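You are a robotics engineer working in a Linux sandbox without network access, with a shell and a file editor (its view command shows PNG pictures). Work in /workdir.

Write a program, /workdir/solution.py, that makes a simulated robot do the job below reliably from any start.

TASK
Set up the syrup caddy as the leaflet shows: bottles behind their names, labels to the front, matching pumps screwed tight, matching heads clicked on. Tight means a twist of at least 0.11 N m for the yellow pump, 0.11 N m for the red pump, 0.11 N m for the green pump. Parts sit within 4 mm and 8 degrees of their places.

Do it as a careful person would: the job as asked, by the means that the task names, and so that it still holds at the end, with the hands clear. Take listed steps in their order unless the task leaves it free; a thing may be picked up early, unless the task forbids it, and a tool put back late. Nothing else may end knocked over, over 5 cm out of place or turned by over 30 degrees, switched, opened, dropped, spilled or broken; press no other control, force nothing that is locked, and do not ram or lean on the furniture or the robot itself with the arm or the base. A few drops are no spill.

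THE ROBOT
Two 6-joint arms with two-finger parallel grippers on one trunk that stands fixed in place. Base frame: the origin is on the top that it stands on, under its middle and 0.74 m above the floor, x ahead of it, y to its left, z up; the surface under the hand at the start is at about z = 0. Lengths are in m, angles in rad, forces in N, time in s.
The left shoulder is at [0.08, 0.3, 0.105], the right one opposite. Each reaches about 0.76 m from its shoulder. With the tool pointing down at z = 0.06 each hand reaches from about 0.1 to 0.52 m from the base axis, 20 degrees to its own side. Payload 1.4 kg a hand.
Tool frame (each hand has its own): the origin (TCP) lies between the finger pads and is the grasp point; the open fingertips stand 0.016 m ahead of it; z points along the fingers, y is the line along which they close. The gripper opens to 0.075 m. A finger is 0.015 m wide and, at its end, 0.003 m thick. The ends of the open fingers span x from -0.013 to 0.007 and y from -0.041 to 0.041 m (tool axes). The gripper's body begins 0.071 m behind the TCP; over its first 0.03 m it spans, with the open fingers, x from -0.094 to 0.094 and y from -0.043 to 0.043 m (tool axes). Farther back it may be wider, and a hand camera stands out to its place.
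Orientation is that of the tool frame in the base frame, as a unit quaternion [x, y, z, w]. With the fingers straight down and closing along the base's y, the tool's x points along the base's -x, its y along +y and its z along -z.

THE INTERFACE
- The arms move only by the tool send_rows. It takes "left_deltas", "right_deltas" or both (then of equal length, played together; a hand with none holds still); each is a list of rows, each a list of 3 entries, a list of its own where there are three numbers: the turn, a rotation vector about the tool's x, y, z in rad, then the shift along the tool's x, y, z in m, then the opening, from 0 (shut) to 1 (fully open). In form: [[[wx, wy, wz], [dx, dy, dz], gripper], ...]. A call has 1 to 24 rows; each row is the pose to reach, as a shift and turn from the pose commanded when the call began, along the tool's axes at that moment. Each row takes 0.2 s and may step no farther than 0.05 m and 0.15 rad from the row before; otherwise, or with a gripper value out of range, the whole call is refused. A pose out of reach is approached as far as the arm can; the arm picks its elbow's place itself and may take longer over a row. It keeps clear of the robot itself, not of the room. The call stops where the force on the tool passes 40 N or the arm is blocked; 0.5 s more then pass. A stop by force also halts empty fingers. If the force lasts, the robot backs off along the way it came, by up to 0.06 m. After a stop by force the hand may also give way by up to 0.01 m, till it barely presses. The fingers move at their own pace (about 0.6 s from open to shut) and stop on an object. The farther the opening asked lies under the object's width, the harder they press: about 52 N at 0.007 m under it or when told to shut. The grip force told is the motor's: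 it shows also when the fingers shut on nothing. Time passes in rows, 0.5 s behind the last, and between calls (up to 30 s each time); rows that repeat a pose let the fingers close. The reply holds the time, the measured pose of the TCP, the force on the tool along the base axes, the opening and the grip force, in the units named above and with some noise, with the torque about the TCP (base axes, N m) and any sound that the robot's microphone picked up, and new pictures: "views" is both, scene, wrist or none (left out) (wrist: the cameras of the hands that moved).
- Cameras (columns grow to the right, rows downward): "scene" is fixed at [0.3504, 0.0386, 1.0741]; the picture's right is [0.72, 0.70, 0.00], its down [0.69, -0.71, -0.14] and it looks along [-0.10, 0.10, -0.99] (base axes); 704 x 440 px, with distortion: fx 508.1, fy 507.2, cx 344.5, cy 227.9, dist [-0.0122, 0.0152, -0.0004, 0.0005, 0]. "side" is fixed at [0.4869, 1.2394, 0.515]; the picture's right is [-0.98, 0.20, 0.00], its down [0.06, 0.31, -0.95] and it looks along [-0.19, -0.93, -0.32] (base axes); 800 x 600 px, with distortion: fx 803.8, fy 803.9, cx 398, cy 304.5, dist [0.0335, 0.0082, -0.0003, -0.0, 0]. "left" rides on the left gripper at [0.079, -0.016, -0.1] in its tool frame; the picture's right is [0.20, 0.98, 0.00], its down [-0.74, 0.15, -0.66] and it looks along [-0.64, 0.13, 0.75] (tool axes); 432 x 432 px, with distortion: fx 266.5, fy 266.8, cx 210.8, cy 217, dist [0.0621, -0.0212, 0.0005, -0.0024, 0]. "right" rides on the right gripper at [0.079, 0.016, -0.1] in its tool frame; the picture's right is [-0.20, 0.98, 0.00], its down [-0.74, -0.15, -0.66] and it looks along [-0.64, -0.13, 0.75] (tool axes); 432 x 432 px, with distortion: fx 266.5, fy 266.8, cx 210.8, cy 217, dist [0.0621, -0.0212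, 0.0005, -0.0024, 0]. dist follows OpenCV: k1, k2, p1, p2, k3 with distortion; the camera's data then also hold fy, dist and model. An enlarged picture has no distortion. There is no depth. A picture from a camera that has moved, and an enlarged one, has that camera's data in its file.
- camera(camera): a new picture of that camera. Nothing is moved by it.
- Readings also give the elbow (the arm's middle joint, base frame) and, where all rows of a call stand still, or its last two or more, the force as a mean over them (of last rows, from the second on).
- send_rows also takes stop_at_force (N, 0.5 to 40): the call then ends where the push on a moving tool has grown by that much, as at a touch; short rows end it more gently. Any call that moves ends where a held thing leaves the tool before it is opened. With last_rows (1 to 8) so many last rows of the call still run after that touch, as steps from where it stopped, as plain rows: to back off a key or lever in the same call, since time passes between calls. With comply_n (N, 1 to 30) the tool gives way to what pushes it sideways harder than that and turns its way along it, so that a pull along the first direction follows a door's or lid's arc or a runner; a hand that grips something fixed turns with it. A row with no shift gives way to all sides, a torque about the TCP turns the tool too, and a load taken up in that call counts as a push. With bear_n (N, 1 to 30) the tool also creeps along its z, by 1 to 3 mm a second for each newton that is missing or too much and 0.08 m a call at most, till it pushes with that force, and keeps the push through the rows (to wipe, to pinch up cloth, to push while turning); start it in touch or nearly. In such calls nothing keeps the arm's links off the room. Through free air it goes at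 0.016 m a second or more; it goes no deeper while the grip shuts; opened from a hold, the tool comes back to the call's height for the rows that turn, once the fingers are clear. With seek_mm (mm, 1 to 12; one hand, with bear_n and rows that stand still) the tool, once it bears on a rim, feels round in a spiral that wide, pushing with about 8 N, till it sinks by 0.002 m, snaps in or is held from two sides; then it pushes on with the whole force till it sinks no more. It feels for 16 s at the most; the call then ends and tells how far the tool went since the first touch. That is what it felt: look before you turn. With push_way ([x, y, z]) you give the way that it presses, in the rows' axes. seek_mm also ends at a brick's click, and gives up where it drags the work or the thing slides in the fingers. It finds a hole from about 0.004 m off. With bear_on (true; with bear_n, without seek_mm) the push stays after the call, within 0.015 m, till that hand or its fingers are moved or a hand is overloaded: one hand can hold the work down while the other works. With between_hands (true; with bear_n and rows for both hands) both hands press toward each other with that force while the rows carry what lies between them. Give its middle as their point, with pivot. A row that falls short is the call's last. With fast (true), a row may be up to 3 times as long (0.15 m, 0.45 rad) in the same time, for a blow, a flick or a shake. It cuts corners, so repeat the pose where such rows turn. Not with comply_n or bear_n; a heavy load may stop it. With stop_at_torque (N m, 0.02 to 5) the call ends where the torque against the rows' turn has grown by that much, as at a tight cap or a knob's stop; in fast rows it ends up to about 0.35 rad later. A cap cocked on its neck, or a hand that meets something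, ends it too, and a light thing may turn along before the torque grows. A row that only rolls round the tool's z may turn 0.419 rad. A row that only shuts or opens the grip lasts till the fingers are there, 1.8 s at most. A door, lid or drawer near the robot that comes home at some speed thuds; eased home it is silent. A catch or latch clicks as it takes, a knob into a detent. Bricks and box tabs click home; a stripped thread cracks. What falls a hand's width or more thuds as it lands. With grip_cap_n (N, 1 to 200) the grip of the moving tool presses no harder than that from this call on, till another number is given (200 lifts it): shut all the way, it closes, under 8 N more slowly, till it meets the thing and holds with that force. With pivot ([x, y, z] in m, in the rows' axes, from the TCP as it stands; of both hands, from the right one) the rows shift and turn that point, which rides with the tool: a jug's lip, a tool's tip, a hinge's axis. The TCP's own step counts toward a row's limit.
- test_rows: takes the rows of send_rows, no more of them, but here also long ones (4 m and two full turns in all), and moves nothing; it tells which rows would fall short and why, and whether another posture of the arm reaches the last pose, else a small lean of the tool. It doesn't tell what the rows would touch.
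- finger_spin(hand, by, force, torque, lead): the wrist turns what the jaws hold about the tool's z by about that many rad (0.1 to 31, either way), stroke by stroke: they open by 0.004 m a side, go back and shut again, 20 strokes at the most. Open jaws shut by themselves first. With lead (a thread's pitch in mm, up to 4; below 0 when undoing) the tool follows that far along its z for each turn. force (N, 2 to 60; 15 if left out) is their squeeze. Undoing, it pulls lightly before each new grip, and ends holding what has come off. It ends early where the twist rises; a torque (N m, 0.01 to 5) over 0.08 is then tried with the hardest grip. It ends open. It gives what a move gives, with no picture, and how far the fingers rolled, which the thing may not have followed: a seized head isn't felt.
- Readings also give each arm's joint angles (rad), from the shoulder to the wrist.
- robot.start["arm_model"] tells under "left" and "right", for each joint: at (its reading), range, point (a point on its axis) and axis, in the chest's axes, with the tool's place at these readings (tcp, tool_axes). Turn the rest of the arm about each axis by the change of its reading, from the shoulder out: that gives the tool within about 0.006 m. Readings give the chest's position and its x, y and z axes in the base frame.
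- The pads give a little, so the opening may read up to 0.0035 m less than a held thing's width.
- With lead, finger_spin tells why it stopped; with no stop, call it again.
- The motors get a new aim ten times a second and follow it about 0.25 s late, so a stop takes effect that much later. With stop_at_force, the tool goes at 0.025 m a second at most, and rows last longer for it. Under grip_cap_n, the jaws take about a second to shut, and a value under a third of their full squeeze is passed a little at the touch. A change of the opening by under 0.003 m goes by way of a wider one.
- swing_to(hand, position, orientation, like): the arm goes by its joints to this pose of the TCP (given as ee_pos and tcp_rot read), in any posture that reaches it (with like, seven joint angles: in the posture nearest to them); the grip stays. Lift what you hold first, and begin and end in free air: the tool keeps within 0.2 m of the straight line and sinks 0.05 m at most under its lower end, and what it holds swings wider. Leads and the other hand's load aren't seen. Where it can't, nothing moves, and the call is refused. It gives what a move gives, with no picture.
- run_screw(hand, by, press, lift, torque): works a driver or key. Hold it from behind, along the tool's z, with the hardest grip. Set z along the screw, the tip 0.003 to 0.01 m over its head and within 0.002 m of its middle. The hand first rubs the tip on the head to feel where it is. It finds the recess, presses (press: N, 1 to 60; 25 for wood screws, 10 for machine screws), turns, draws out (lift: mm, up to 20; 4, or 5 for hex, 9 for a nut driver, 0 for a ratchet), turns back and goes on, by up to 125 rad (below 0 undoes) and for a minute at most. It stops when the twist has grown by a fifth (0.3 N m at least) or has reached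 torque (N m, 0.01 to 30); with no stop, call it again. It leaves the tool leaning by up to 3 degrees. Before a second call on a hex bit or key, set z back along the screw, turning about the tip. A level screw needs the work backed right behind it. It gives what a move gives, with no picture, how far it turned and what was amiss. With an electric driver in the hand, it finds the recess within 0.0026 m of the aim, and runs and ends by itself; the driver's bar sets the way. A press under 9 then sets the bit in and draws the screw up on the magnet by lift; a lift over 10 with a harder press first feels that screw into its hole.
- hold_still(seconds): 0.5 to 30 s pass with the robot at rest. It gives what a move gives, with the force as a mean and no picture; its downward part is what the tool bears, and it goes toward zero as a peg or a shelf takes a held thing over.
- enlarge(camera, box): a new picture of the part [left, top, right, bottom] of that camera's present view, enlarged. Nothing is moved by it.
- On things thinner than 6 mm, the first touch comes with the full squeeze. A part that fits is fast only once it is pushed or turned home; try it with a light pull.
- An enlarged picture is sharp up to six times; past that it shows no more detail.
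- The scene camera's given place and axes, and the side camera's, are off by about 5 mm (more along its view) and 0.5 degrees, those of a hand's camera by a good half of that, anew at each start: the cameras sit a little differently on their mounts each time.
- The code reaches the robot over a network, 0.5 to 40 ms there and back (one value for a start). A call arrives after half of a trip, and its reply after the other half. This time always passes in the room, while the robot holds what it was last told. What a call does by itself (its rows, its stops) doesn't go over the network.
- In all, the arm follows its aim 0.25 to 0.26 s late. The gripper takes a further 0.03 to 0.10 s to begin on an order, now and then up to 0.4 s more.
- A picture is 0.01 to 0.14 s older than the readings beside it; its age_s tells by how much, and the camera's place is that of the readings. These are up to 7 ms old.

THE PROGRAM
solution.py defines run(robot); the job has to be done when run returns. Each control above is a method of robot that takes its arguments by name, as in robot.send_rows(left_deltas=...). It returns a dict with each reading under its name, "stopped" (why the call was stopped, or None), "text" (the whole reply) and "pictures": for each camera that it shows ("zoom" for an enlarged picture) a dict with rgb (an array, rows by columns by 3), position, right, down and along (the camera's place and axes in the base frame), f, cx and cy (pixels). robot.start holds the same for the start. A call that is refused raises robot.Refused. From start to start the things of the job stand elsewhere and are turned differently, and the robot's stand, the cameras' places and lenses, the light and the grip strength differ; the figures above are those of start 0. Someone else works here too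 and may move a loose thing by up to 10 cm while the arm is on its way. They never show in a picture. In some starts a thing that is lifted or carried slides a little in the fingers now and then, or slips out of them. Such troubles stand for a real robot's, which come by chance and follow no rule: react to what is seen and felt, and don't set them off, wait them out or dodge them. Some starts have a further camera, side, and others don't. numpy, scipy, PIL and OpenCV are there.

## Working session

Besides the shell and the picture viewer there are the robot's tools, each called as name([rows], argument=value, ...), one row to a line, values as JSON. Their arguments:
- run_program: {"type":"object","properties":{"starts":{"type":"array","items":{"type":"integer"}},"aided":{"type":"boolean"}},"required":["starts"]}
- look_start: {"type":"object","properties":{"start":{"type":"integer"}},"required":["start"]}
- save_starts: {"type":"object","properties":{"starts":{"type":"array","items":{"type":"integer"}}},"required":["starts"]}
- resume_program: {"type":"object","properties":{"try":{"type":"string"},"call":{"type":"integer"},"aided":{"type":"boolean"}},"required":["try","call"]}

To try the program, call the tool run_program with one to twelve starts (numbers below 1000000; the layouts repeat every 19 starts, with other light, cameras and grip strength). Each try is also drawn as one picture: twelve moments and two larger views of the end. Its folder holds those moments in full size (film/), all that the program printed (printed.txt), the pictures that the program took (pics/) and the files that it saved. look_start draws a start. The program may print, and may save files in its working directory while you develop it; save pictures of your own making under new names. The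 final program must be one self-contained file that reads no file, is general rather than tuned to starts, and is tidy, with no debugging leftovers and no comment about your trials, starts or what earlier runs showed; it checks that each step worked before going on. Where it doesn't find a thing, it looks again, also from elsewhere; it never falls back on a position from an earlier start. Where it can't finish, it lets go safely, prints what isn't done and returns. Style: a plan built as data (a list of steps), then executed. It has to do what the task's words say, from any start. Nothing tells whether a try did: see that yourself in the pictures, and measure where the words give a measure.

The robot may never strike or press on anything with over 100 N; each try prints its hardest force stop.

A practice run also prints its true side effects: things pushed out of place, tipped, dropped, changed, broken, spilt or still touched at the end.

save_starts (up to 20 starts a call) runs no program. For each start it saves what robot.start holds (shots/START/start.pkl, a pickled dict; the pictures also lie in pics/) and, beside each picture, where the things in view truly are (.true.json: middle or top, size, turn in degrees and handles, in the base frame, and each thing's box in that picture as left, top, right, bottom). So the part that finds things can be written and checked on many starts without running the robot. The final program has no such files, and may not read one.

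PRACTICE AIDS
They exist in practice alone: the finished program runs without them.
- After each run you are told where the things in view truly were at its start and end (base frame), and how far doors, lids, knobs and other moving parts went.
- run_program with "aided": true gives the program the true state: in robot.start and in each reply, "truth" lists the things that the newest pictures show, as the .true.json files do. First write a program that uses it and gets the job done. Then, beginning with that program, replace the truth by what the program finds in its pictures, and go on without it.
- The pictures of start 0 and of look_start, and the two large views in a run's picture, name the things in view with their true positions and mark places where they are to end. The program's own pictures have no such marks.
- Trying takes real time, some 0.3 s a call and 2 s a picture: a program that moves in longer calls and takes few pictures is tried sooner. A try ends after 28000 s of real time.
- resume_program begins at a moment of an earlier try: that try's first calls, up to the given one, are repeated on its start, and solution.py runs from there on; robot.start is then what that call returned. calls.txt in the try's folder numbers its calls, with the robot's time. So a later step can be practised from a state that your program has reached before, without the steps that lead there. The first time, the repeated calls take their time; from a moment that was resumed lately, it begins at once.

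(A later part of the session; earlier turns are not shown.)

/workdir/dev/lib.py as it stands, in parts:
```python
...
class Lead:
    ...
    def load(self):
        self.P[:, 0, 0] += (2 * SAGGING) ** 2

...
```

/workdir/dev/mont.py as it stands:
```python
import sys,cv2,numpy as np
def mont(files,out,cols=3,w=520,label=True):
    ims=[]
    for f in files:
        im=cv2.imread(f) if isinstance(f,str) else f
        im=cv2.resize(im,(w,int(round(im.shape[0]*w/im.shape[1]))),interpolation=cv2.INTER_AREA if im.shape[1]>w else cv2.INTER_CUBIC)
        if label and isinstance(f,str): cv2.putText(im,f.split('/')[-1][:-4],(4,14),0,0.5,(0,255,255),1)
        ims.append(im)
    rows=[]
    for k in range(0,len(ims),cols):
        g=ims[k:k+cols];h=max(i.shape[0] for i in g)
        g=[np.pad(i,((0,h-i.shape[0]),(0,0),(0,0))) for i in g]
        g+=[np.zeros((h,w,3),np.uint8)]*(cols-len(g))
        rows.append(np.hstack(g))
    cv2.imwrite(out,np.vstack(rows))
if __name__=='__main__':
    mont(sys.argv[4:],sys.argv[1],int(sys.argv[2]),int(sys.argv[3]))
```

```bash
cd /workdir/dev; cat src/30_vision.py src/35_reading.py
```

```text
# ---------------------------------------------------------------- fitting outlines to pictures

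# How each paint shows in the logarithms of red, green and blue.
PAINT_AXES = np.array([[0.4, 0.6, -1.0], [1.0, -0.8, -0.2], [-1.0, 1.0, 0.0], [-0.2, -0.2, -0.2], [-1.3, 0.1, 1.5],
                       [0.33, 0.33, 0.33]], np.float32)
WHITE, ANY = PAINTS.index('white'), PAINTS.index('any')
LEAST_POINTS = 12


def logs(rgb):
    return np.log(rgb + np.float32(14))


class View:
    """A picture without distortion, and the pose that its camera reports."""

    def __init__(self, picture):
        self.f, self.centre = picture['f'], np.array([picture['cx'], picture['cy']])
        self.rgb = picture['rgb']
        self.size = np.array(self.rgb.shape[1::-1])
        if picture.get('dist') is not None:
            lens = np.array([[self.f, 0, picture['cx']], [0, self.f, picture['cy']], [0, 0, 1]])
            given = lens.copy()
            given[1, 1] = picture.get('fy', self.f)
            maps = cv2.initUndistortRectifyMap(given, np.array(picture['dist'], float), None, lens,
                                               tuple(self.size), cv2.CV_32FC1)
            self.rgb = cv2.remap(self.rgb, *maps, cv2.INTER_CUBIC, borderMode=cv2.BORDER_REPLICATE)
        self.smooth = cv2.GaussianBlur(self.rgb.astype(np.float32), (0, 0), 0.8)
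        axes = np.array([picture['right'], picture['down'], picture['along']]).T
        self.told = pose(Rotation.from_matrix(axes).as_matrix(), picture['position'])
        self.slopes = {}

    def remade(self, rgb, f, centre):
        view = copy.copy(self)
        view.rgb, view.f, view.centre, view.size, view.slopes = rgb, f, centre, np.array(rgb.shape[1::-1]), {}
        view.smooth = cv2.GaussianBlur(rgb.astype(np.float32), (0, 0), 0.8)
        return view

    def around(self, pixels, border):
        """The part of the view around these pixels."""
        low = np.clip(pixels.min(0) - border, 0, self.size - 8).astype(int)
        high = np.clip(pixels.max(0) + border, low + 8, self.size).astype(int)
        return self.remade(self.rgb[low[1]:high[1], low[0]:high[0]], self.f, self.centre - low)

    def patched(self, parts, zoom):
        """The view blown up, with enlarged views of its parts laid over it."""
        rgb = cv2.resize(self.rgb, None, fx=zoom, fy=zoom, interpolation=cv2.INTER_CUBIC)
        f, centre = self.f * zoom, (self.centre + 0.5) * zoom - 0.5
        for part in parts:
            warp = np.c_[np.eye(2) * f / part.f, centre - part.centre * f / part.f]
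            below = cv2.warpAffine(rgb, warp, tuple(part.size), flags=cv2.WARP_INVERSE_MAP, borderMode=cv2.BORDER_REPLICATE)
            matched = cv2.convertScaleAbs(part.rgb, alpha=below.mean() / part.rgb.mean())
            cv2.warpAffine(matched, warp, rgb.shape[1::-1], rgb, cv2.INTER_LINEAR, cv2.BORDER_TRANSPARENT)
        return self.remade(rgb, f, centre)

    def pixels(self, camera, points):
        local = (points - camera[:3, 3]) @ camera[:3, :3]
        return local[..., :2] / np.maximum(local[..., 2:], 1e-5) * self.f + self.centre

    def inside(self, pixels, border=2):
        return ((pixels >= border) & (pixels < self.size - 1 - border)).all(-1)

    def span(self, camera, at, length):
        """The angle that a length at that pose spans, with some pixels added."""
        return length / norm(at[:3, 3] - camera[:3, 3]) + 1.5 / self.f

    def shows(self, camera, points, others):
        """Whether each point lies in the picture and is hidden by none of the other things."""
        return self.inside(self.pixels(camera, points), 4) & ~hidden(camera[:3, 3], points, others)

    def nearest(self, pixels, stride=1):
        column, row = np.moveaxis(np.clip(np.rint(pixels / stride), 0, (self.size - 1) // stride).astype(int), -1, 0)
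        return row, column

    def sample(self, pixels):
        pixels = pixels.astype(np.float32)
        return cv2.remap(self.smooth, pixels[..., 0], pixels[..., 1], cv2.INTER_LINEAR,
                         borderMode=cv2.BORDER_REPLICATE)

    def edges(self, pixels, normals, paints, reach):
        """Offsets along each normal, and how much each offset looks like a step off that paint."""
        offsets = np.arange(-np.ceil(reach) - 2.5, np.ceil(reach) + 2.6, 0.5)
        line = pixels[:, None] + offsets[:, None] * normals[:, None]
        side = 1.5 * normals[:, None, ::-1] * [1, -1]
        colours = (self.sample(line - side) + self.sample(line) + self.sample(line + side)) / 3
        tone = np.einsum('nsc,nc->ns', logs(colours), PAINT_AXES[paints])
        fitting = np.where(paints[:, None] == ANY, 1, np.clip((tone[:, :-8] - tone[:, 8:]) / 0.15, 0, 1))
        steep = norm(colours[:, 5:-3] - colours[:, 3:-5], axis=-1)
        before, here, after = steep[:, :-2], steep[:, 1:-1], steep[:, 2:]
        peak = (here > before) & (here >= after)
        exact = offsets[5:-5] + 0.25 * (before - after) / np.minimum(before - 2 * here + after, -1e-6)
        return np.where(peak, exact, 0), peak * fitting[:, 1:-1] * here ** 2 / (here ** 2 + 7.0 ** 2), here

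    def agreement(self, pixels, normals, paints, blur):
        """How well the picture shows an edge of that paint and direction at each of these pixels (0 to 1)."""
        stride = max(int(blur / 1.4), 1)
        if blur not in self.slopes:
            tones = cv2.GaussianBlur(logs(self.smooth), (0, 0), blur)[::stride, ::stride] @ PAINT_AXES.T
            slopes = np.stack(np.gradient(tones, axis=(1, 0)), -1) * np.float32(2.5 * np.hypot(blur, 1.2) / stride)
            tinted = norm(slopes[:, :, WHITE], axis=-1) > norm(slopes[:, :, ANY], axis=-1)
            slopes[tinted, ANY], self.slopes[blur] = slopes[tinted, WHITE], slopes
        slope = self.slopes[blur][(*self.nearest(pixels, stride), paints)]
        fall = -(slope * normals).sum(-1)
        fall = np.where(paints == ANY, abs(fall), fall)
        steep = norm(slope, axis=-1) + 1e-6
        return np.clip(fall / steep, 0, 1) ** 4 * steep / (steep + 0.12) * self.inside(pixels)


def image_normals(camera, normals):
    return unit((normals @ camera[:3, :3])[..., :2])


class Fit:
    """The poses of a camera and of things that put the things' outlines on the edges in its views.

    doubt is the joint covariance of the poses given; reach is how far off, in rad, an edge may be at most.
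    With guess, a pose of the first thing, the fit begins there.
    support tells for each thing the share of its edge points that were met; merit rates the whole fit likewise.
    """

    def __init__(self, views, camera, things, doubt, others, reach, guess=None):
        self.camera, self.things = camera, [thing.moved(thing.at) for thing in things]
        first, prior = [camera] + [thing.at for thing in things], inv(doubt)
        self.covariance, self.doubt, self.reach = doubt, doubt, reach
        self.support, self.merit = {thing.name: 0.0 for thing in things}, 0.0
        if guess is not None:
            self.things[0].local = guess
        self.nudges = self.moved_from(first)
        for span in (1.0, 0.5, 0.25, 0.1):
            if not self.gather(views, others, span):
                break
            step = self.solve(prior, self.nudges)
            self.camera = nudge(self.camera, step[:6])
            for i, thing in enumerate(self.things, 1):
                thing.correct(step[6 * i:6 * i + 6])
            self.nudges = self.moved_from(first)

    def moved_from(self, poses):
        return np.concatenate([twist(a, b) for a, b in zip(poses, [self.camera] + [thing.at for thing in self.things])])

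    def gather(self, views, others, span):
        """Edge candidates around every outline point, and how the poses move those points."""
        eye, self.batches = self.camera[:3, 3], []
        sharpest = sorted(views, key=lambda view: -view.f)
        for i, thing in enumerate(self.things, 1):
            gap = max(5 * norm(thing.at[:3, 3] - eye) / sharpest[0].f, 0.0012)
            blockers = [other for other in self.things if other is not thing] + list(others)
            points, normals, paints, trusts, parts = thing.outline(eye, gap, blockers)
            left = np.ones(len(points), bool)
            for view in sharpest:
                pixels = view.pixels(self.camera, points)
                use = left & view.inside(pixels, 4)
                left &= ~use
                if not use.any():
                    continue
                P, N = points[use], normals[use]
                depth = (P - eye) @ self.camera[:3, 2]
                scale = view.f / depth / norm((N @ self.camera[:3, :3])[:, :2], axis=1)
                J = np.zeros((len(P), 6 * len(self.things) + 6))
                J[:, :6] = -np.c_[N, np.cross(P - eye, N)]
                J[:, 6 * i:6 * i + 6] = np.c_[N, np.cross(P - thing.at[:3, 3], N)]
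                noise = np.hypot(0.45, 0.00012 * scale)
                unsure = 3 * np.sqrt(((J @ self.doubt) * J).sum(1)) + 0.0015
                reach = np.maximum(span * np.minimum(unsure * scale, self.reach * view.f), 4 * noise)
                found = view.edges(pixels[use], image_normals(self.camera, N), paints[use], reach.max())
                self.batches.append(dict(name=thing.name, J=J * scale[:, None], edges=found, noise=noise, reach=reach,
                                         trust=trusts[use], part=parts[use], view=view, points=P, normals=N, scale=scale))
        return bool(self.batches)

    def solve(self, prior, moved):
        """A robust least-squares step; each round picks the edge nearest to where the outline then lies."""
        step = np.zeros(len(moved))
        for tight in (0.6, 0.45, 0.35, 0.28, 0.22):
            A, b = prior.copy(), -prior @ moved
            for batch in self.batches:
                offsets, likeness, steep = batch['edges']
                width = np.maximum(tight * batch['reach'], 1.5 * batch['noise'])
                miss = offsets - (batch['J'] @ step)[:, None]
                merit = likeness * steep ** 0.5 / (1 + (miss / width[:, None]) ** 2)
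                pick = np.arange(len(miss)), merit.argmax(1)
                batch['miss'], batch['like'] = miss[pick], likeness[pick]
                weight = batch['trust'] * batch['like'] / (1 + (miss[pick] / width) ** 2) ** 2 / batch['noise'] ** 2 / 6
                A += (batch['J'].T * weight) @ batch['J']
                b += (batch['J'].T * weight) @ offsets[pick]
            step = np.linalg.solve(A, b)
        self.covariance = inv(A)
        names = np.concatenate([[batch['name']] * len(batch['miss']) for batch in self.batches])
        trust, like, miss, noise = (np.concatenate([batch[key] for batch in self.batches])
                                    for key in ('trust', 'like', 'miss', 'noise'))
        for name in set(names):
            mine = trust * (names == name)
            self.support[name] = mine @ ((like > 0.35) & (abs(miss) < 3 * noise)) / max(mine.sum(), LEAST_POINTS)
        self.merit = trust @ (np.minimum(like / 0.5, 1) / (1 + (miss / noise / 2.5) ** 4)) / max(trust.sum(), LEAST_POINTS)
        return step


def sharpest_view(views, camera, point):
    """The most enlarged view that shows the point."""
    return max(views, key=lambda view: view.f * view.inside(view.pixels(camera, point)))


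def likely_poses(view, camera, thing, others, starts, doubt, keep=3):
    """Of the poses that doubt scatters round each start, a few different ones that agree best with the view."""
    eye, random, found = camera[:3, 3], np.random.default_rng(0), []
    scale = view.f / norm(starts[0][:3, 3] - eye)
    marks = np.vstack([solid.points[::5] for solid in thing.solids()])
    width = np.sqrt(np.linalg.eigvalsh(doubt[:3, :3]).max()) * scale
    for start in starts:
        near = view.around(view.pixels(camera, place(start, marks)), 4 * width + 30)
        points, normals, paints, trusts, _ = thing.moved(start).outline(eye, max(5 / scale, 0.002), others)
        use = near.inside(near.pixels(camera, points), -10)
        use &= np.cumsum(use) % (use.sum() // 160 + 1) == 0
        if not use.any():
            continue
        points, normals, paints, trusts = points[use], image_normals(camera, normals[use]), paints[use], trusts[use]
        nudges = np.zeros((1, 6))
        for share, count in ((1.3, 900), (0.4, 400), (0.15, 300)):
            nudges = np.resize(nudges, (count, 6)) + share * random.multivariate_normal(np.zeros(6), doubt, count)
            pixels = near.pixels(camera, place(nudge(start, nudges) @ inv(start), points))
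            blur = 2.0 ** np.clip(np.floor(np.log2(0.3 * share * width)), 0, 3)
            scores = near.agreement(pixels, normals, paints, blur) @ trusts / max(trusts.sum(), LEAST_POINTS)
            best = distinct(pixels, scores, 2 * blur, 12)
            nudges = nudges[best]
        found += [(score, nudge(start, way)) for score, way in zip(scores[best], nudges)]
    if not found:
        return []
    scores, poses = map(np.array, zip(*found))
    return list(poses[distinct(view.pixels(camera, place(poses, marks)), scores, max(3, 0.001 * scale), keep)])


def open_pixels(view, camera, things):
    """A mask of the view that leaves out its rim and these things."""
    mask = np.zeros(view.size[::-1], np.uint8)
    mask[2:-2, 2:-2] = 1
    for thing in things:
        for solid in thing.solids():
            points = place(thing.at, solid.middle + (solid.points - solid.middle) * (1 + solid.radius / solid.half.min()))
            depths = (points - camera[:3, 3]) @ camera[:3, 2]
            if (depths > 0.02).sum() > 2:
                hull = cv2.convexHull(view.pixels(camera, points[depths > 0.02]).astype(np.int32))
                cv2.fillConvexPoly(mask, hull, 0)
                cv2.polylines(mask, [hull], True, 0, int(0.008 * view.f / depths.max()) + 1)
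    return mask


def sweep(view, camera, thing, spots, stances, step, mask, keep):
    """Of all the stances at all the spots, a step apart, a few different ones whose outlines agree best with the view."""
    eye, found = camera[:3, 3], []
    distance = np.median(norm(spots - eye, axis=1))
    blur = max(np.round(0.45 * step * view.f / distance), 1)
    cells = np.floor(spots[:, :2] / (0.18 * distance)) @ [1, 1000]
    for cell in np.unique(cells):
        mine = spots[cells == cell]
        middle = mine.mean(0)
        for stance in stances:
            points, normals, paints, trusts, _ = thing.moved(shift(middle) @ stance).outline(eye, step)
            use = slice(None, None, len(points) // 70 + 1)
            pixels = view.pixels(camera, points[use] + (mine - middle)[:, None])
            weights = mask[view.nearest(pixels)] * trusts[use]
            agreed = (view.agreement(pixels, image_normals(camera, normals[use]), paints[use], blur) * weights).sum(1)
            scores = agreed / (0.7 * weights.sum(1) + 0.3 * trusts[use].sum())
            found += [(scores[k], shift(mine[k]) @ stance) for k in np.argsort(-scores)[:3]]
    scores, poses = map(np.array, zip(*found))
    marks = view.pixels(camera, place(poses, thing.solids()[0].points[::4]))
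    return list(poses[distinct(marks, scores, 2.5 * step * view.f / distance, keep)])


def sweep_print(view, camera, thing, spots, stances, step, mask, keep):
    """Like sweep, for the leaflet: the poses in which its face covers most fine print and least plain ground."""
    grey = logs(view.smooth).mean(2)
    busy = cv2.blur((abs(grey - cv2.GaussianBlur(grey, (0, 0), 2.5)) > 0.03).astype(np.float32), (7, 7))
    busy = np.where(mask, np.minimum(busy / 0.3, 1) - 0.4, 0.15)
    face = thing.parts[0].centre + thing.parts[0].half * np.mgrid[-0.93:0.93:14j, 0:1, -0.9:0.9:10j].reshape(3, -1).T
    poses = pose(p=spots)[:, None] @ stances
    poses = poses[(poses[..., :3, 1] * unit(spots)[:, None]).sum(-1) > 0]
    scores = np.concatenate([busy[view.nearest(view.pixels(camera, place(some, face)))].sum(1) for some in np.array_split(poses, 20)])
    return list(poses[distinct(place(poses, face[::9]), scores, 2.5 * step, keep)])


def distinct(pixels, scores, apart, count):
    """Indices of the best sets of pixels that lie some way from each other."""
    chosen, order = [], np.argsort(-scores)[:40 * count]
    while len(order) and len(chosen) < count:
        chosen.append(order[0])
        order = order[norm(pixels[order] - pixels[order[0]], axis=-1).mean(1) > apart]
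    return chosen


def aim_camera(view, camera, things, others, reach, roll):
    """The camera turned, within reach and roll (rad), so that the things' outlines agree best with the view."""
    eye = camera[:3, 3]
    rows = [thing.outline(eye, 8 * norm(thing.at[:3, 3] - eye) / view.f,
                          [other for other in things if other is not thing] + list(others)) for thing in things]
    points, normals, paints, trusts = (np.concatenate([row[k] for row in rows]) for k in range(4))
    use = view.inside(view.pixels(camera, points), -0.5 * reach * view.f)
    if not use.any():
        return camera
    use &= np.cumsum(use) % (use.sum() // 350 + 1) == 0
    blur = max(1.5, round(reach * view.f / 12))
    steps = np.arange(-reach, reach * 1.01, 1.5 * blur / view.f)
    rolls = np.linspace(-roll, roll, 2 * int(roll * 120 / blur) + 1) if roll * 120 >= blur else [0.0]
    turns = np.stack(np.meshgrid(steps, steps, rolls), -1).reshape(-1, 3)
    turns = Rotation.from_rotvec(turns).as_matrix()
    local = ((points[use] - eye) @ camera[:3, :3]) @ turns
    pixels = local[..., :2] / np.maximum(local[..., 2:], 1e-3) * view.f + view.centre
    score = view.agreement(pixels, image_normals(camera, normals[use]), paints[use], blur) @ trusts[use]
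    return camera @ pose(turns[score.argmax()])


# ---------------------------------------------------------------- reading labels and names

LABELLED, BLANK = 0.25, 0.15
HUES = np.array([[0.25, 1.0], [1.15, 0.15], [-0.55, 0.45], [0.05, 0.05]])
TINTS = np.array([[0.15, 0.99], [0.98, -0.17], [-0.93, 0.37]])


def face_colours(views, camera, at, depth, xs, zs, others):
    """The colours on a grid (mm) over the face toward -y of a frame, or None if the views don't show it well."""
    x, z = np.meshgrid(xs, zs)
    points = place(at, np.c_[x.ravel(), np.full(x.size, -depth), z.ravel()] * MM)
    view, eye = sharpest_view(views, camera, points.mean(0)), camera[:3, 3]
    pixels = view.pixels(camera, points)
    if unit(eye - points.mean(0)) @ -at[:3, 1] < 0.25 or norm(pixels[-len(xs)] - pixels[0]) < 0.35 * np.ptp(zs):
        return None
    if (view.inside(pixels) & ~hidden(eye, points, others, 0.002)).mean() < 0.85:
        return None
    return logs(view.sample(pixels.reshape(*x.shape, 2)))


def label_score(views, camera, bottle, face, others):
    """How much a face of the bottle looks like a white field between two coloured bands; nan if it isn't seen."""
    at = bottle.at @ pose(rot(2, face * np.pi / 2))
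    colours = face_colours(views, camera, at, 25, np.arange(-14, 15, 2), np.arange(30, 76), others)
    if colours is None:
        return np.nan
    tone = np.convolve(np.median(colours @ PAINT_AXES[COLOURS.index(bottle.colour)], 1), np.ones(3) / 3, 'same')
    slips = np.arange(-3, 4)
    return np.minimum(tone[6 + slips] - tone[13 + slips], tone[40 + slips] - tone[33 + slips]).max()


def hue_of(colours):
    """The index of the nearest of the three colours and grey, for logarithms of red, green and blue."""
    return norm(-np.diff(colours)[..., None, :] - HUES, axis=-1).argmin(-1)


def has_colour(view, camera, thing, others, table):
    """Whether the thing's own colour, rather than another or the table's, lies just inside its outline."""
    points, normals, paints, *_ = thing.outline(camera[:3, 3], 0.002, others)
    pixels = view.pixels(camera, (points - 0.0025 * normals)[paints < len(COLOURS)])
    pixels = pixels[view.inside(pixels)]
    if not len(pixels):
        return False
    tints = (np.diff(table) - np.diff(logs(view.sample(pixels[None])[0]))) @ TINTS.T
    shares = np.bincount(tints.argmax(1), tints.max(1) > 0.17, len(COLOURS)) / len(pixels)
    return COLOURS[shares.argmax()] == thing.colour and shares.max() > 0.25


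def plate_colours(views, camera, caddy, side, others):
    """What each of the three places for a name shows on one long side of the caddy: a hue, or -1 if it isn't seen."""
    at = caddy.at @ pose(rot(2, side * np.pi))
    found = [face_colours(views, camera, at, 40, np.arange(-32, 33, 4) + x, np.arange(12, 31, 2), others) for x in (-90, 0, 90)]
    return np.array([-1 if colours is None else np.bincount(hue_of(colours).ravel()).argmax() for colours in found])
```

```bash
cd /workdir/dev; cat pr2.py; echo ------; cat r4.py; echo ------; cat p8.py; echo -----; cat p1.py; echo ----; cat r51.py; echo ---; cat ed.py; cat build.py; ls /workdir/runs | tail -20
```

```text
import sys,pickle,glob,os;os.chdir('/workdir');sys.path.insert(0,'dev')
from lib import *
from scipy.optimize import minimize
np.set_printoptions(precision=0,suppress=True,linewidth=170)
o=sum([pickle.load(open(f,'rb'))[0] for f in glob.glob('runs/*/probe.pkl')],[])
o=[x for x in o if 'other arm' not in x[-1]]
T=np.array([x[2] for x in o]);T[:,:3,3]-=[.06,.3,0];T[:,:3,3]*=1000;ok=np.array(['no clear' not in x[-1] for x in o])
def gap(p,K):
    S=p[:4*K].reshape(K,4);bx,by,z0,z1,hy=p[4*K:]
    P=place(T,S[:,:3]*[1,0,1])-[bx,0,0];P[...,2]-=np.clip(P[...,2],z0,z1);P[...,1]-=np.clip(P[...,1],-abs(hy),abs(hy))
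    return (norm(P,axis=-1)-S[:,3]).min(1)
rs=np.random.default_rng(0)
for K in(1,2,3):
    best=[]
    for t in range(8):
        p0=np.r_[np.c_[rs.uniform(-60,40,K),np.zeros(K),rs.uniform(-130,0,K),rs.uniform(90,140,K)].ravel(),0,0,rs.uniform(0,60),rs.uniform(70,140),rs.uniform(0,30)]
        f=lambda p:np.logaddexp(0,-gap(p,K)*np.where(ok,1,-1)/2).clip(0,5).sum()+.002*np.logaddexp(0,-gap(p,K)*np.where(ok,1,-1)).sum()
        r=minimize(f,p0,method='Powell');r=minimize(f,r.x);best.append((r.fun,r.x))
    v,p=min(best,key=lambda b:b[0]);g=gap(p,K);print(K,round(v,1),p,'bad with gap>0',np.sort(g[~ok&(g>0)]),'ok with gap<0',np.sort(g[ok&(g<0)]))
------
import traceback
def say(*a): pass
def run(robot):
    W=World(robot);out=[];rs=np.random.default_rng(int(robot.start['right_ee_pos'][0]*1e4))
    try:
        raise_hands(W,None)
        for a in W.arms: W.park(a)
        for a in W.arms: W.travel(a,np.array([a.side*.6,-.1,1,1.4,0,0]),.075,.15)
        for a,b,N in((0,0,800),(1,0,350),(0,2,450),(1,2,300)):
            arm=W.arms[a];c=W.arms[b].home[:3,3]*[1,1,0] if b<2 else np.zeros(3);n=0
            while n<N:
                h=rs.uniform(-2.0,.3) if b<2 else rs.uniform(-1.8,1.8);r=rs.uniform(.05,.28)
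                T=tool_pose(c+[r*np.cos(h),r*np.sin(h),rs.choice([.02,.02,.04,.08,.14,.2])],rs.uniform(-4,4),rs.uniform(-.7,1))@pose(rot(0,rs.normal()*.1));q=solve_joints(arm.home,T)
                if slack(q)<.03 or q[1:4].sum()<FLATTEST: continue
                P=place(T,np.array([[-.018,0,-.077],[.079,0,-.1],[0,0,0],[-.044,0,-.166]]));zz=P[:,2].min()
                g=(norm(np.maximum(abs(P-c)-[0,0,.1],0),axis=1)-[.135,.1,.08,.1]).min()
                if not -.035<g<.035 or zz<.015: continue
                S=inv(arm.aim)@T;n+=1
                t=robot.test_rows(**{arm.hand+'_deltas':[[Rotation.from_matrix(S[:3,:3]).as_rotvec().tolist(),S[:3,3].tolist(),.55]]})
                out.append((a,b,T,q,g,t['text']))
    except Exception: print(traceback.format_exc()[-300:])
    pickle.dump(out,open('probe2.pkl','wb'))
------
from p1 import *
for k in(13,12,32,31,1,0):
    W=World(Fake(pickle.load(open(f'shots/{k}/start.pkl','rb'))));seed(W,layout(k%19).values());W.things={'leaflet':W.things['leaflet']};W.things['leaflet'].local=W.things['leaflet'].local@shift(0,-.005,0)
    def fo(a,p,*x,**y): print(k,a.hand,(a.nominal(p[-1])-a.nominal(p[0]))[:3,3]*1000,(W.room(a,.075).clearance(p)[::3]*1000).round());follow(a,p)
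    Arm.follow=fo;raise_hands(W,None)
-----
import sys,pickle,time,copy,os;os.chdir('/workdir');sys.path.insert(0,'dev')
import lib
from lib import *
from lay import layout
exec(open('dev/harness.py').read())
np.set_printoptions(precision=2,suppress=True,linewidth=170)
def f(m): return '---------' if m is None else '%s%.0f/%.1f'%(m.arm.hand[0],np.arcsin((m.grasp[:3,2]@np.cross(m.grasp[:3,1],UP)))/DEG,m.cost)+(lambda g:'(b%.0f)'%(g*1000) if g<.03 else '')(base_gap(m.source@m.grasp))
def follow(a,path,*x,**y): a.q=path[-1];a.correct(0)
Arm.follow=follow;World.make_ready=lambda W,a:W.trained.add(a);Arm.allows=lambda a,q:True;lib.search=lambda *a:None;World.view=lambda *a:None
def setup(k):
    W=World(Fake(pickle.load(open(f'shots/{k}/start.pkl','rb'))));seed(W,layout(k%19).values());W.things['leaflet'].local=W.things['leaflet'].local@shift(0,-.009,0)
    raise_hands(W,None)
    for a in W.arms: W.park(a)
    W.slots=dict(zip(COLOURS,(-.09,0,.09)));return W
if __name__=='__main__':
  for k in map(int,sys.argv[1:]):
    W=setup(k);t0=time.time();S=['']
    def aside(W,t,m): S[0]+=' [%s %s]'%(t.name[0],f(m));t.local=m.target
    lib.shift_aside=aside
    for c in COLOURS:
        try: free_head(W,f'{c} head')
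        except Trouble as e: S[0]+=str(e)
    for kind in('bottle','pump','head'):
        S[0]+=' |'
        for c in COLOURS:
            t=W.things[f'{c} {kind}'];m=direct_move(W,t,*errand(W,t))
            if m is None:
                m=detour(W,t,*errand(W,t))
                if m: aside(W,t,m);m=direct_move(W,t,*errand(W,t))
            if kind=='head' or S[0][-1]==']' or m is None or m.cost>3: S[0]+=' '+f(m)
            t.local=raised(seat_pose(W,t),-.006*(kind=='pump'))
            if kind=='pump': a,g,h=stroke_for(W,t);S[0]+=' %s%.0f/%.0f'%(a.hand[0],lean_of(-g)/DEG,np.ptp(h)/DEG)
    print('%2d'%k,S[0],'%.0fs'%(time.time()-t0),flush=True)
----
from replay import *
np.set_printoptions(precision=0,suppress=True,linewidth=170)
def until(run,stop,src=None):
    L=load(run);G={'__name__':'x'};exec(compile(open(src or glob.glob(f'/workdir/runs/{run}*/solution.py')[0]).read(),'sol','exec'),G)
    R=Replay(L,stop);W=G['World'](G['Log'](R))
    try: G['execute'](W)
    except End: pass
    return G,W,L
if __name__=='__main__':
    G,W,L=until('022_start51',25);globals().update({k:v for k,v in G.items() if k[:2]!='__'});np.set_printoptions(precision=0)
    a=W.arms[1];tr=truth_things(L[0][2]['truth']);print(sh(twist(tr['leaflet'].at,W.things['leaflet'].at)),[t for t in L[0][2]['truth'] if 'leaflet' in t['name']])
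    print([(i,L[i][0],list(L[i][1])[0]) for i in range(22,28)],a.q/DEG)
    room=Room(a,[W.things['leaflet']],.075);r2=W.room(a,.075)
    for w,d,g in L[26][1]['right_deltas'][:14]:
        T=a.aim@pose(Rotation.from_rotvec(w).as_matrix(),d);q=solve_joints(a.home,T);print(T[:3,3]*1e3,q/DEG,room.clearance(q[None])*1e3,r2.clearance(q[None])*1e3)
    print(L[26][2]['right_force'],L[26][2]['right_wrist_torque'])
---
def sub(f,a,b,n=1):
    f='/workdir/dev/src/'+f if '/' not in f and f[0].isdigit() else f
    s=open(f).read();assert a in s,(f,a);open(f,'w').write(s.replace(a,b,n))
def cut(f,a,b,new):
    """replace from a up to (not including) b; b None = end"""
    f='/workdir/dev/src/'+f if '/' not in f and f[0].isdigit() else f
    s=open(f).read();i=s.index(a);j=len(s) if b is None else s.index(b,i+1);open(f,'w').write(s[:i]+new+s[j:])
import glob,sys
def source(upto='99'):
    return ''.join(open(f).read() for f in sorted(glob.glob('/workdir/dev/src/*.py')) if f.split('/')[-1][:2]<=upto)
if __name__=='__main__':
    s=source()
    open('/workdir/dev/lib.py','w').write(s)
    for f in sys.argv[1:]: s+='\n'+open('/workdir/dev/'+f).read()
    open('/workdir/solution.py','w').write(s)
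019_start47
019_start48
019_start49
020_start6
021_start6
022_start50
022_start51
022_start52
022_start53
022_start54
022_start55
022_start56
022_start57
022_start58
022_start59
022_start60
022_start63
023_start12
023_start13
023_start32
```

```bash
cd /workdir/dev; cat > pr3.py <<'E'
import sys,pickle,glob,os;os.chdir('/workdir');sys.path.insert(0,'dev')
from lib import *
from scipy.optimize import minimize
np.set_printoptions(precision=0,suppress=True,linewidth=170)
o=sum([pickle.load(open(f,'rb')) for f in glob.glob('runs/*/probe2.pkl')],[])
import re
print(Counter((x[0],x[1],re.sub(r'[-\d.]+','#',x[-1])[:150]) for x in o).most_common(14))
E
python3 pr3.py
```

```text
[((0, 0, 'every row is in reach'), 234), ((0, 0, "left hand would fall short: row # (row #: the arm would meet the robot's body; short by # m and # rad; no clear posture reaches the last pose from her"), 229), ((0, 0, 'left hand would fall short: row # (row #: joint # at its end (# is at the shoulder); short by # m and # rad; no clear posture reaches the last pose fr'), 219), ((0, 2, 'left hand would fall short: row # (row #: joint # at its end (# is at the shoulder); short by # m and # rad; another posture of the arm reaches the la'), 194), ((1, 0, 'right hand would fall short: row # (row #: joint # at its end (# is at the shoulder); short by # m and # rad; no clear posture reaches the last pose f'), 133), ((1, 2, 'right hand would fall short: row # (row #: joint # at its end (# is at the shoulder); short by # m and # rad; another posture of the arm reaches the l'), 128), ((0, 2, 'left hand would fall short: row # (row #: joint # at its end (# is at the shoulder); short by # m and # rad; no clear posture reaches the last pose fr'), 101), ((0, 2, 'every row is in reach'), 99), ((1, 0, "right hand would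 fall short: row # (row #: the arm would meet the robot's body; short by # m and # rad; no clear posture reaches the last pose from he"), 92), ((0, 0, 'left hand would fall short: row # (row #: joint # at its end (# is at the shoulder); short by # m and # rad; another posture of the arm reaches the la'), 84), ((1, 2, 'every row is in reach'), 75), ((1, 2, 'right hand would fall short: row # (row #: joint # at its end (# is at the shoulder); short by # m and # rad; no clear posture reaches the last pose f'), 58), ((1, 0, 'right hand would fall short: row # (row #: joint # at its end (# is at the shoulder); short by # m and # rad; another posture of the arm reaches the l'), 48), ((1, 0, 'every row is in reach'), 48)]
```

```bash
cd /workdir/dev; cat > pr3.py <<'E'
import sys,pickle,glob,os;os.chdir('/workdir');sys.path.insert(0,'dev')
from lib import *
from scipy.optimize import minimize
np.set_printoptions(precision=0,suppress=True,linewidth=170)
o=sum([pickle.load(open(f,'rb')) for f in glob.glob('runs/*/probe2.pkl')],[])
o=[x for x in o if 'other arm' not in x[-1]]
def data(sel):
    X=[x for x in o if sel(x)];T=np.array([x[2] for x in X]);T[:,:3,3]*=1000
    return T,np.array([1 if x[0]==0 else -1 for x in X]),np.array(['no clear' not in x[-1] for x in X]),np.array([x[3] for x in X])
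def fit(T,side,ok,c,Ks,n=6):
    def gap(p,K):
        S=p[:4*K].reshape(K,4);bx,z0,z1,hy,hx=p[4*K:]
        pts=S[None,:,:3]*np.c_[np.ones(len(T)),side,np.ones(len(T))][:,None]
        P=np.einsum('nij,nkj->nki',T[:,:3,:3],pts)+T[:,None,:3,3]-c-[bx,0,0];P[...,2]-=np.clip(P[...,2],z0,z1);P[...,1]-=np.clip(P[...,1],-abs(hy),abs(hy));P[...,0]-=np.clip(P[...,0],-abs(hx),abs(hx))
        return (norm(P,axis=-1)-S[:,3]).min(1)
    rs=np.random.default_rng(0)
    for K in Ks:
        best=[]
        for t in range(n):
            S=np.array([[-18,0,-77,133],[79,-16,-100,100],[0,0,-10,90],[-44,0,-166,110],[-60,0,-70,100]],float)[:K]+rs.normal(0,10*(t>0),(K,4))
            p0=np.r_[S.ravel(),0,rs.uniform(0,40),rs.uniform(70,140),rs.uniform(0,20),rs.uniform(0,5)]
            f=lambda p:np.logaddexp(0,-gap(p,K)*np.where(ok,1,-1)/2).clip(0,5).sum()+.002*np.logaddexp(0,-gap(p,K)*np.where(ok,1,-1)).sum()
            r=minimize(f,p0,method='Powell');r=minimize(f,r.x);best.append((r.fun,r.x))
        v,p=min(best,key=lambda b:b[0]);g=gap(p,K);print(K,round(v,1),p,'\n  bad with gap>0',np.sort(g[~ok&(g>0)])[::-1][:14],(~ok&(g>0)).sum(),'ok with gap<0',np.sort(g[ok&(g<0)])[:14],(ok&(g<0)).sum(),flush=True)
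if __name__=='__main__':
    T,s,ok,q=data(lambda x:x[1]==0);print(len(T),ok.sum());fit(T,s,ok,np.array([60,300,0]),(2,3,4),3)
    T,s,ok,q=data(lambda x:x[1]==2);print(len(T),ok.sum());fit(T,s,ok,np.array([0,0,0]),(2,3),3)
E
time python3 pr3.py
```

```text
1122 440
2 529.6 [-24.  -1. -81. 140.  75. -28. -84.  94.  -9.   1.  71.  27.  -0.] 
  bad with gap>0 [64. 30. 28. 27. 25. 22. 19. 19. 19. 18. 16. 15. 15. 14.] 69 ok with gap<0 [-57. -49. -45. -39. -37. -35. -34. -30. -29. -29. -27. -27. -26. -20.] 88
3 454.3 [-25.  -0. -82. 139. 102. -33. -94.  73.  33. -27. -18.  74.  -9. -61.  73.  28.  -0.] 
  bad with gap>0 [40. 34. 32. 31. 29. 28. 28. 22. 22. 19. 19. 19. 15. 15.] 65 ok with gap<0 [-46. -45. -34. -30. -28. -25. -21. -19. -18. -17. -17. -17. -16. -16.] 76
4 432.2 [ -25.   -1.  -78.  142.  118.  -31.  -77.   63.   17.  -21.  -22.   90.   45.  -26. -143.   90.  -10.   -1.   65.   25.   -0.] 
  bad with gap>0 [47. 34. 30. 29. 29. 25. 24. 23. 20. 19. 19. 16. 15. 15.] 64 ok with gap<0 [-42. -37. -28. -28. -25. -24. -23. -23. -22. -18. -17. -16. -15. -15.] 73
750 519
2 645.4 [ -12.   -1.  -65.  105.  -34.    0. -121.  111.  -18.    5.  131.   -0.   14.] 
  bad with gap>0 [109.  98.  88.  84.  80.  79.  75.  74.  70.  64.  64.  62.  62.  61.] 119 ok with gap<0 [-18. -17. -16. -16. -16. -15. -15. -15. -12. -11.  -9.  -9.  -9.  -7.] 35
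3 616.0 [ -20.  111. -336.  205. -302.  102. -101.  132.  -20.   -1.  -84.  103.   -2.  -87.  143.    5.    8.] 
  bad with gap>0 [77. 73. 72. 63. 63. 62. 58. 57. 57. 56. 56. 54. 54. 54.] 102 ok with gap<0 [-78. -75. -59. -57. -56. -53. -50. -48. -46. -43. -42. -24. -21. -21.] 62
real	1m55.284s
user	1m54.964s
sys	0m0.034s
```

```bash
cd /workdir/dev; cat > sl.py <<'E'
import pickle,glob,sys,numpy as np,re
np.set_printoptions(precision=0,suppress=True)
for f in sorted(glob.glob('/workdir/runs/%s*/log.pkl'%sys.argv[1])):
    try: L=pickle.load(open(f,'rb'))
    except Exception as e: continue
    last={};grips=0
    for i,(n,k,r) in enumerate(L):
        for h in('left','right'):
            if h+'_opening' not in r: continue
            o=r[h+'_opening'];p=np.array(r[h+'_ee_pos'])
            if h+'_deltas' in k and n=='send_rows':
                g=k[h+'_deltas'][-1][2]*.075
                if h in last:
                    o0,g0,p0=last[h]
                    if g<o-.002 and not g0<o0-.002: pg=p
                    if g==g0 and g0<o0-.002 and(o0-o>.003 or r['stopped'] and 'force' not in r['stopped'] and 'torque' not in r['stopped']):
                        print(f.split('/')[3],i,h,round(o0*1e3),'->',round(o*1e3),'from grip',(p-pg)*1e3,'t',round(r['t']),(r['stopped'] or '')[:70],[l for l in r['text'].split('\n') if l.startswith('heard')])
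                last[h]=o,g,p
E
python3 sl.py 0[12] | head -40
```

```text
018_start2 266 left 33 -> 0 from grip [19. -2. -0.] t 419 stopped in row 19 (left hand): the held thing left the tool; the comma []
018_start2 450 left 33 -> 0 from grip [15.  5.  0.] t 747 stopped in row 4 (left hand): the held thing left the tool; the comman []
022_start55 139 left 50 -> 0 from grip [-48.  22.  61.] t 174 stopped in row 12 (left hand): the held thing left the tool; the comma []
```

```bash
cd /workdir/runs; ls -la */log.pkl | awk '{print $5,$9}' | tr '\n' ' ' | cut -c1-2500; echo; grep -l "left the tool" */calls.txt */printed.txt 2>/dev/null | tr '\n' ' '; echo; ls 022_start57; grep -h -n "left the tool" 022_start5[47]/printed.txt | cut -c1-300; df -h /workdir | tail -1
```

```text
7756750 005_start0/log.pkl 8519917 006_start15/log.pkl 22917365 007_start0/log.pkl 23810848 007_start1/log.pkl 23050553 007_start8/log.pkl 8061267 008_start12/log.pkl 9825046 009_start0/log.pkl 17488923 010_start8/log.pkl 6390572 011_start8/log.pkl 2927577 012_start8/log.pkl 12008226 013_start8/log.pkl 10132008 014_start8/log.pkl 5933977 015_start8/log.pkl 12134952 016_start2/log.pkl 9454114 016_start4/log.pkl 14842877 017_start2/log.pkl 46291373 017_start4/log.pkl 56225958 017_start5/log.pkl 16555016 017_start7/log.pkl 67309662 018_start2/log.pkl 83583882 018_start6/log.pkl 5699090 019_start38/log.pkl 4630067 019_start39/log.pkl 6160312 019_start40/log.pkl 4608151 019_start41/log.pkl 5287657 019_start42/log.pkl 5400128 019_start43/log.pkl 4725841 019_start44/log.pkl 4525731 019_start45/log.pkl 5317549 019_start46/log.pkl 4285783 019_start47/log.pkl 5533435 019_start48/log.pkl 4351427 019_start49/log.pkl 46257661 022_start50/log.pkl 51928199 022_start51/log.pkl 77859051 022_start52/log.pkl 68707262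 022_start53/log.pkl 70019604 022_start55/log.pkl 54421438 022_start56/log.pkl 54498511 022_start59/log.pkl 56272441 022_start60/log.pkl 67614983 022_start63/log.pkl 

018_start2/printed.txt 022_start54/printed.txt 022_start55/printed.txt 
calls.txt
film
film.png
pics
printed.txt
solution.py
1:Could not click the green head on: the left arm was stopped: stopped in row 18 (left hand): the held thing left the tool; the commanded pose is now the measured one. 448
/dev/vda        252G  4.3G   77G   6% /
```

```bash
cd /workdir/runs; for s in 54 57 58; do echo == $s; ls 022_start$s; cut -c1-220 022_start$s/printed.txt | tail -12; wc -l 022_start$s/calls.txt; done; head -c 600 022_start54/calls.txt; grep -n "" 022_start54/calls.txt | sed -n '440,450p' | cut -c1-200
```

```text
== 54
calls.txt
film
film.png
pics
printed.txt
solution.py

Traceback (most recent call last):
  File "solution.py", line 2231, in run
    tr=truth_things(robot.camera(camera='scene').get('truth') or [])
  File "solution.py", line 2202, in truth_things
    else: T=upright(c,y)@shift({'caddy':(0,0,-.018),'bottle':(0,0,-.062),'pump':(0,0,.023),'head':(0,.012,-.011),'stand':(0,0,-.056)}[kind])
                               ~~~~~~~~~~~~~~~~~~~~~~~~~~~~~~~~~~~~~~~~~~~~~~~~~~~~~~~~~~~~~~~~~~~~~~~~~~~~~~~~~~~~~~~~~~~~~~~~~~~~~~^^^^^^
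KeyError: 'board'
760 022_start54/calls.txt
== 57
calls.txt
film
film.png
pics
printed.txt
solution.py

Traceback (most recent call last):
  File "solution.py", line 2231, in run
    tr=truth_things(robot.camera(camera='scene').get('truth') or [])
  File "solution.py", line 2202, in truth_things
    else: T=upright(c,y)@shift({'caddy':(0,0,-.018),'bottle':(0,0,-.062),'pump':(0,0,.023),'head':(0,.012,-.011),'stand':(0,0,-.056)}[kind])
                               ~~~~~~~~~~~~~~~~~~~~~~~~~~~~~~~~~~~~~~~~~~~~~~~~~~~~~~~~~~~~~~~~~~~~~~~~~~~~~~~~~~~~~~~~~~~~~~~~~~~~~~^^^^^^
KeyError: 'sleeve'
908 022_start57/calls.txt
== 58
calls.txt
film
film.png
pics
printed.txt
solution.py

Traceback (most recent call last):
  File "solution.py", line 2231, in run
    tr=truth_things(robot.camera(camera='scene').get('truth') or [])
  File "solution.py", line 2202, in truth_things
    else: T=upright(c,y)@shift({'caddy':(0,0,-.018),'bottle':(0,0,-.062),'pump':(0,0,.023),'head':(0,.012,-.011),'stand':(0,0,-.056)}[kind])
                               ~~~~~~~~~~~~~~~~~~~~~~~~~~~~~~~~~~~~~~~~~~~~~~~~~~~~~~~~~~~~~~~~~~~~~~~~~~~~~~~~~~~~~~~~~~~~~~~~~~~~~~^^^^^^
KeyError: 'tray'
815 022_start58/calls.txt
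1 0.1 s camera
2 3.8 s send_rows
3 6.6 s send_rows
4 11.2 s send_rows
5 14.3 s send_rows
6 14.3 s camera
7 14.3 s enlarge
8 14.4 s enlarge
9 14.4 s enlarge
10 14.5 s enlarge
11 14.5 s enlarge
12 40.5 s send_rows
13 40.6 s camera
14 40.7 s enlarge
15 46.3 s send_rows
16 47.0 s send_rows
17 47.1 s camera
18 47.2 s enlarge
19 52.4 s send_rows
20 52.5 s camera
21 52.5 s enlarge
22 59.0 s send_rows
23 60.2 s send_rows
24 60.2 s camera
25 60.2 s enlarge
26 62.8 s send_rows
27 62.8 s camera
28 62.9 s enlarge
29 64.7 s send_rows
30 66.1 s send_rows
31 67.8 s send_rows
32 67.9 s camera
33 67.9 s enlarg440:440 756.1 s camera
441:441 756.1 s enlarge
442:442 757.9 s send_rows
443:443 758.8 s send_rows
444:444 760.5 s send_rows
445:445 760.6 s camera
446:446 760.6 s enlarge
447:447 764.9 s send_rows
448:448 770.4 s send_rows
449:449 770.4 s camera
450:450 770.5 s enlarge
```

```bash
cd /workdir; python3 - <<'E'
import json,glob,collections,pickle
C=collections.defaultdict(list)
for f in glob.glob('shots/*/pics/*.true.json'):
    d=json.load(open(f));d=d if isinstance(d,list) else d.get('things') or d.get('truth')
    for t in d:
        if t['name'].split()[-1] not in('leaflet','caddy','bottle','pump','head','stand'): C[t['name']].append((f.split('/')[1],f.split('_')[-1][:5],[round(x,2) for x in t['centre']]))
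for k,v in C.items(): print(k,len(v),v[:2])
for s in (53,55,63):
    L=pickle.load(open(f'runs/022_start{s}/log.pkl','rb'))
    print(s,{(t['name'],tuple(round(x,2) for x in t['centre'])) for n,k,r in L for t in r.get('truth') or [] if t['name'].split()[-1] not in('leaflet','caddy','bottle','pump','head','stand')})
E
python3 dev/mont.py dev/m.png 1 1400 runs/022_start54/film.png
```

```text
53 set()
55 set()
63 set()
```

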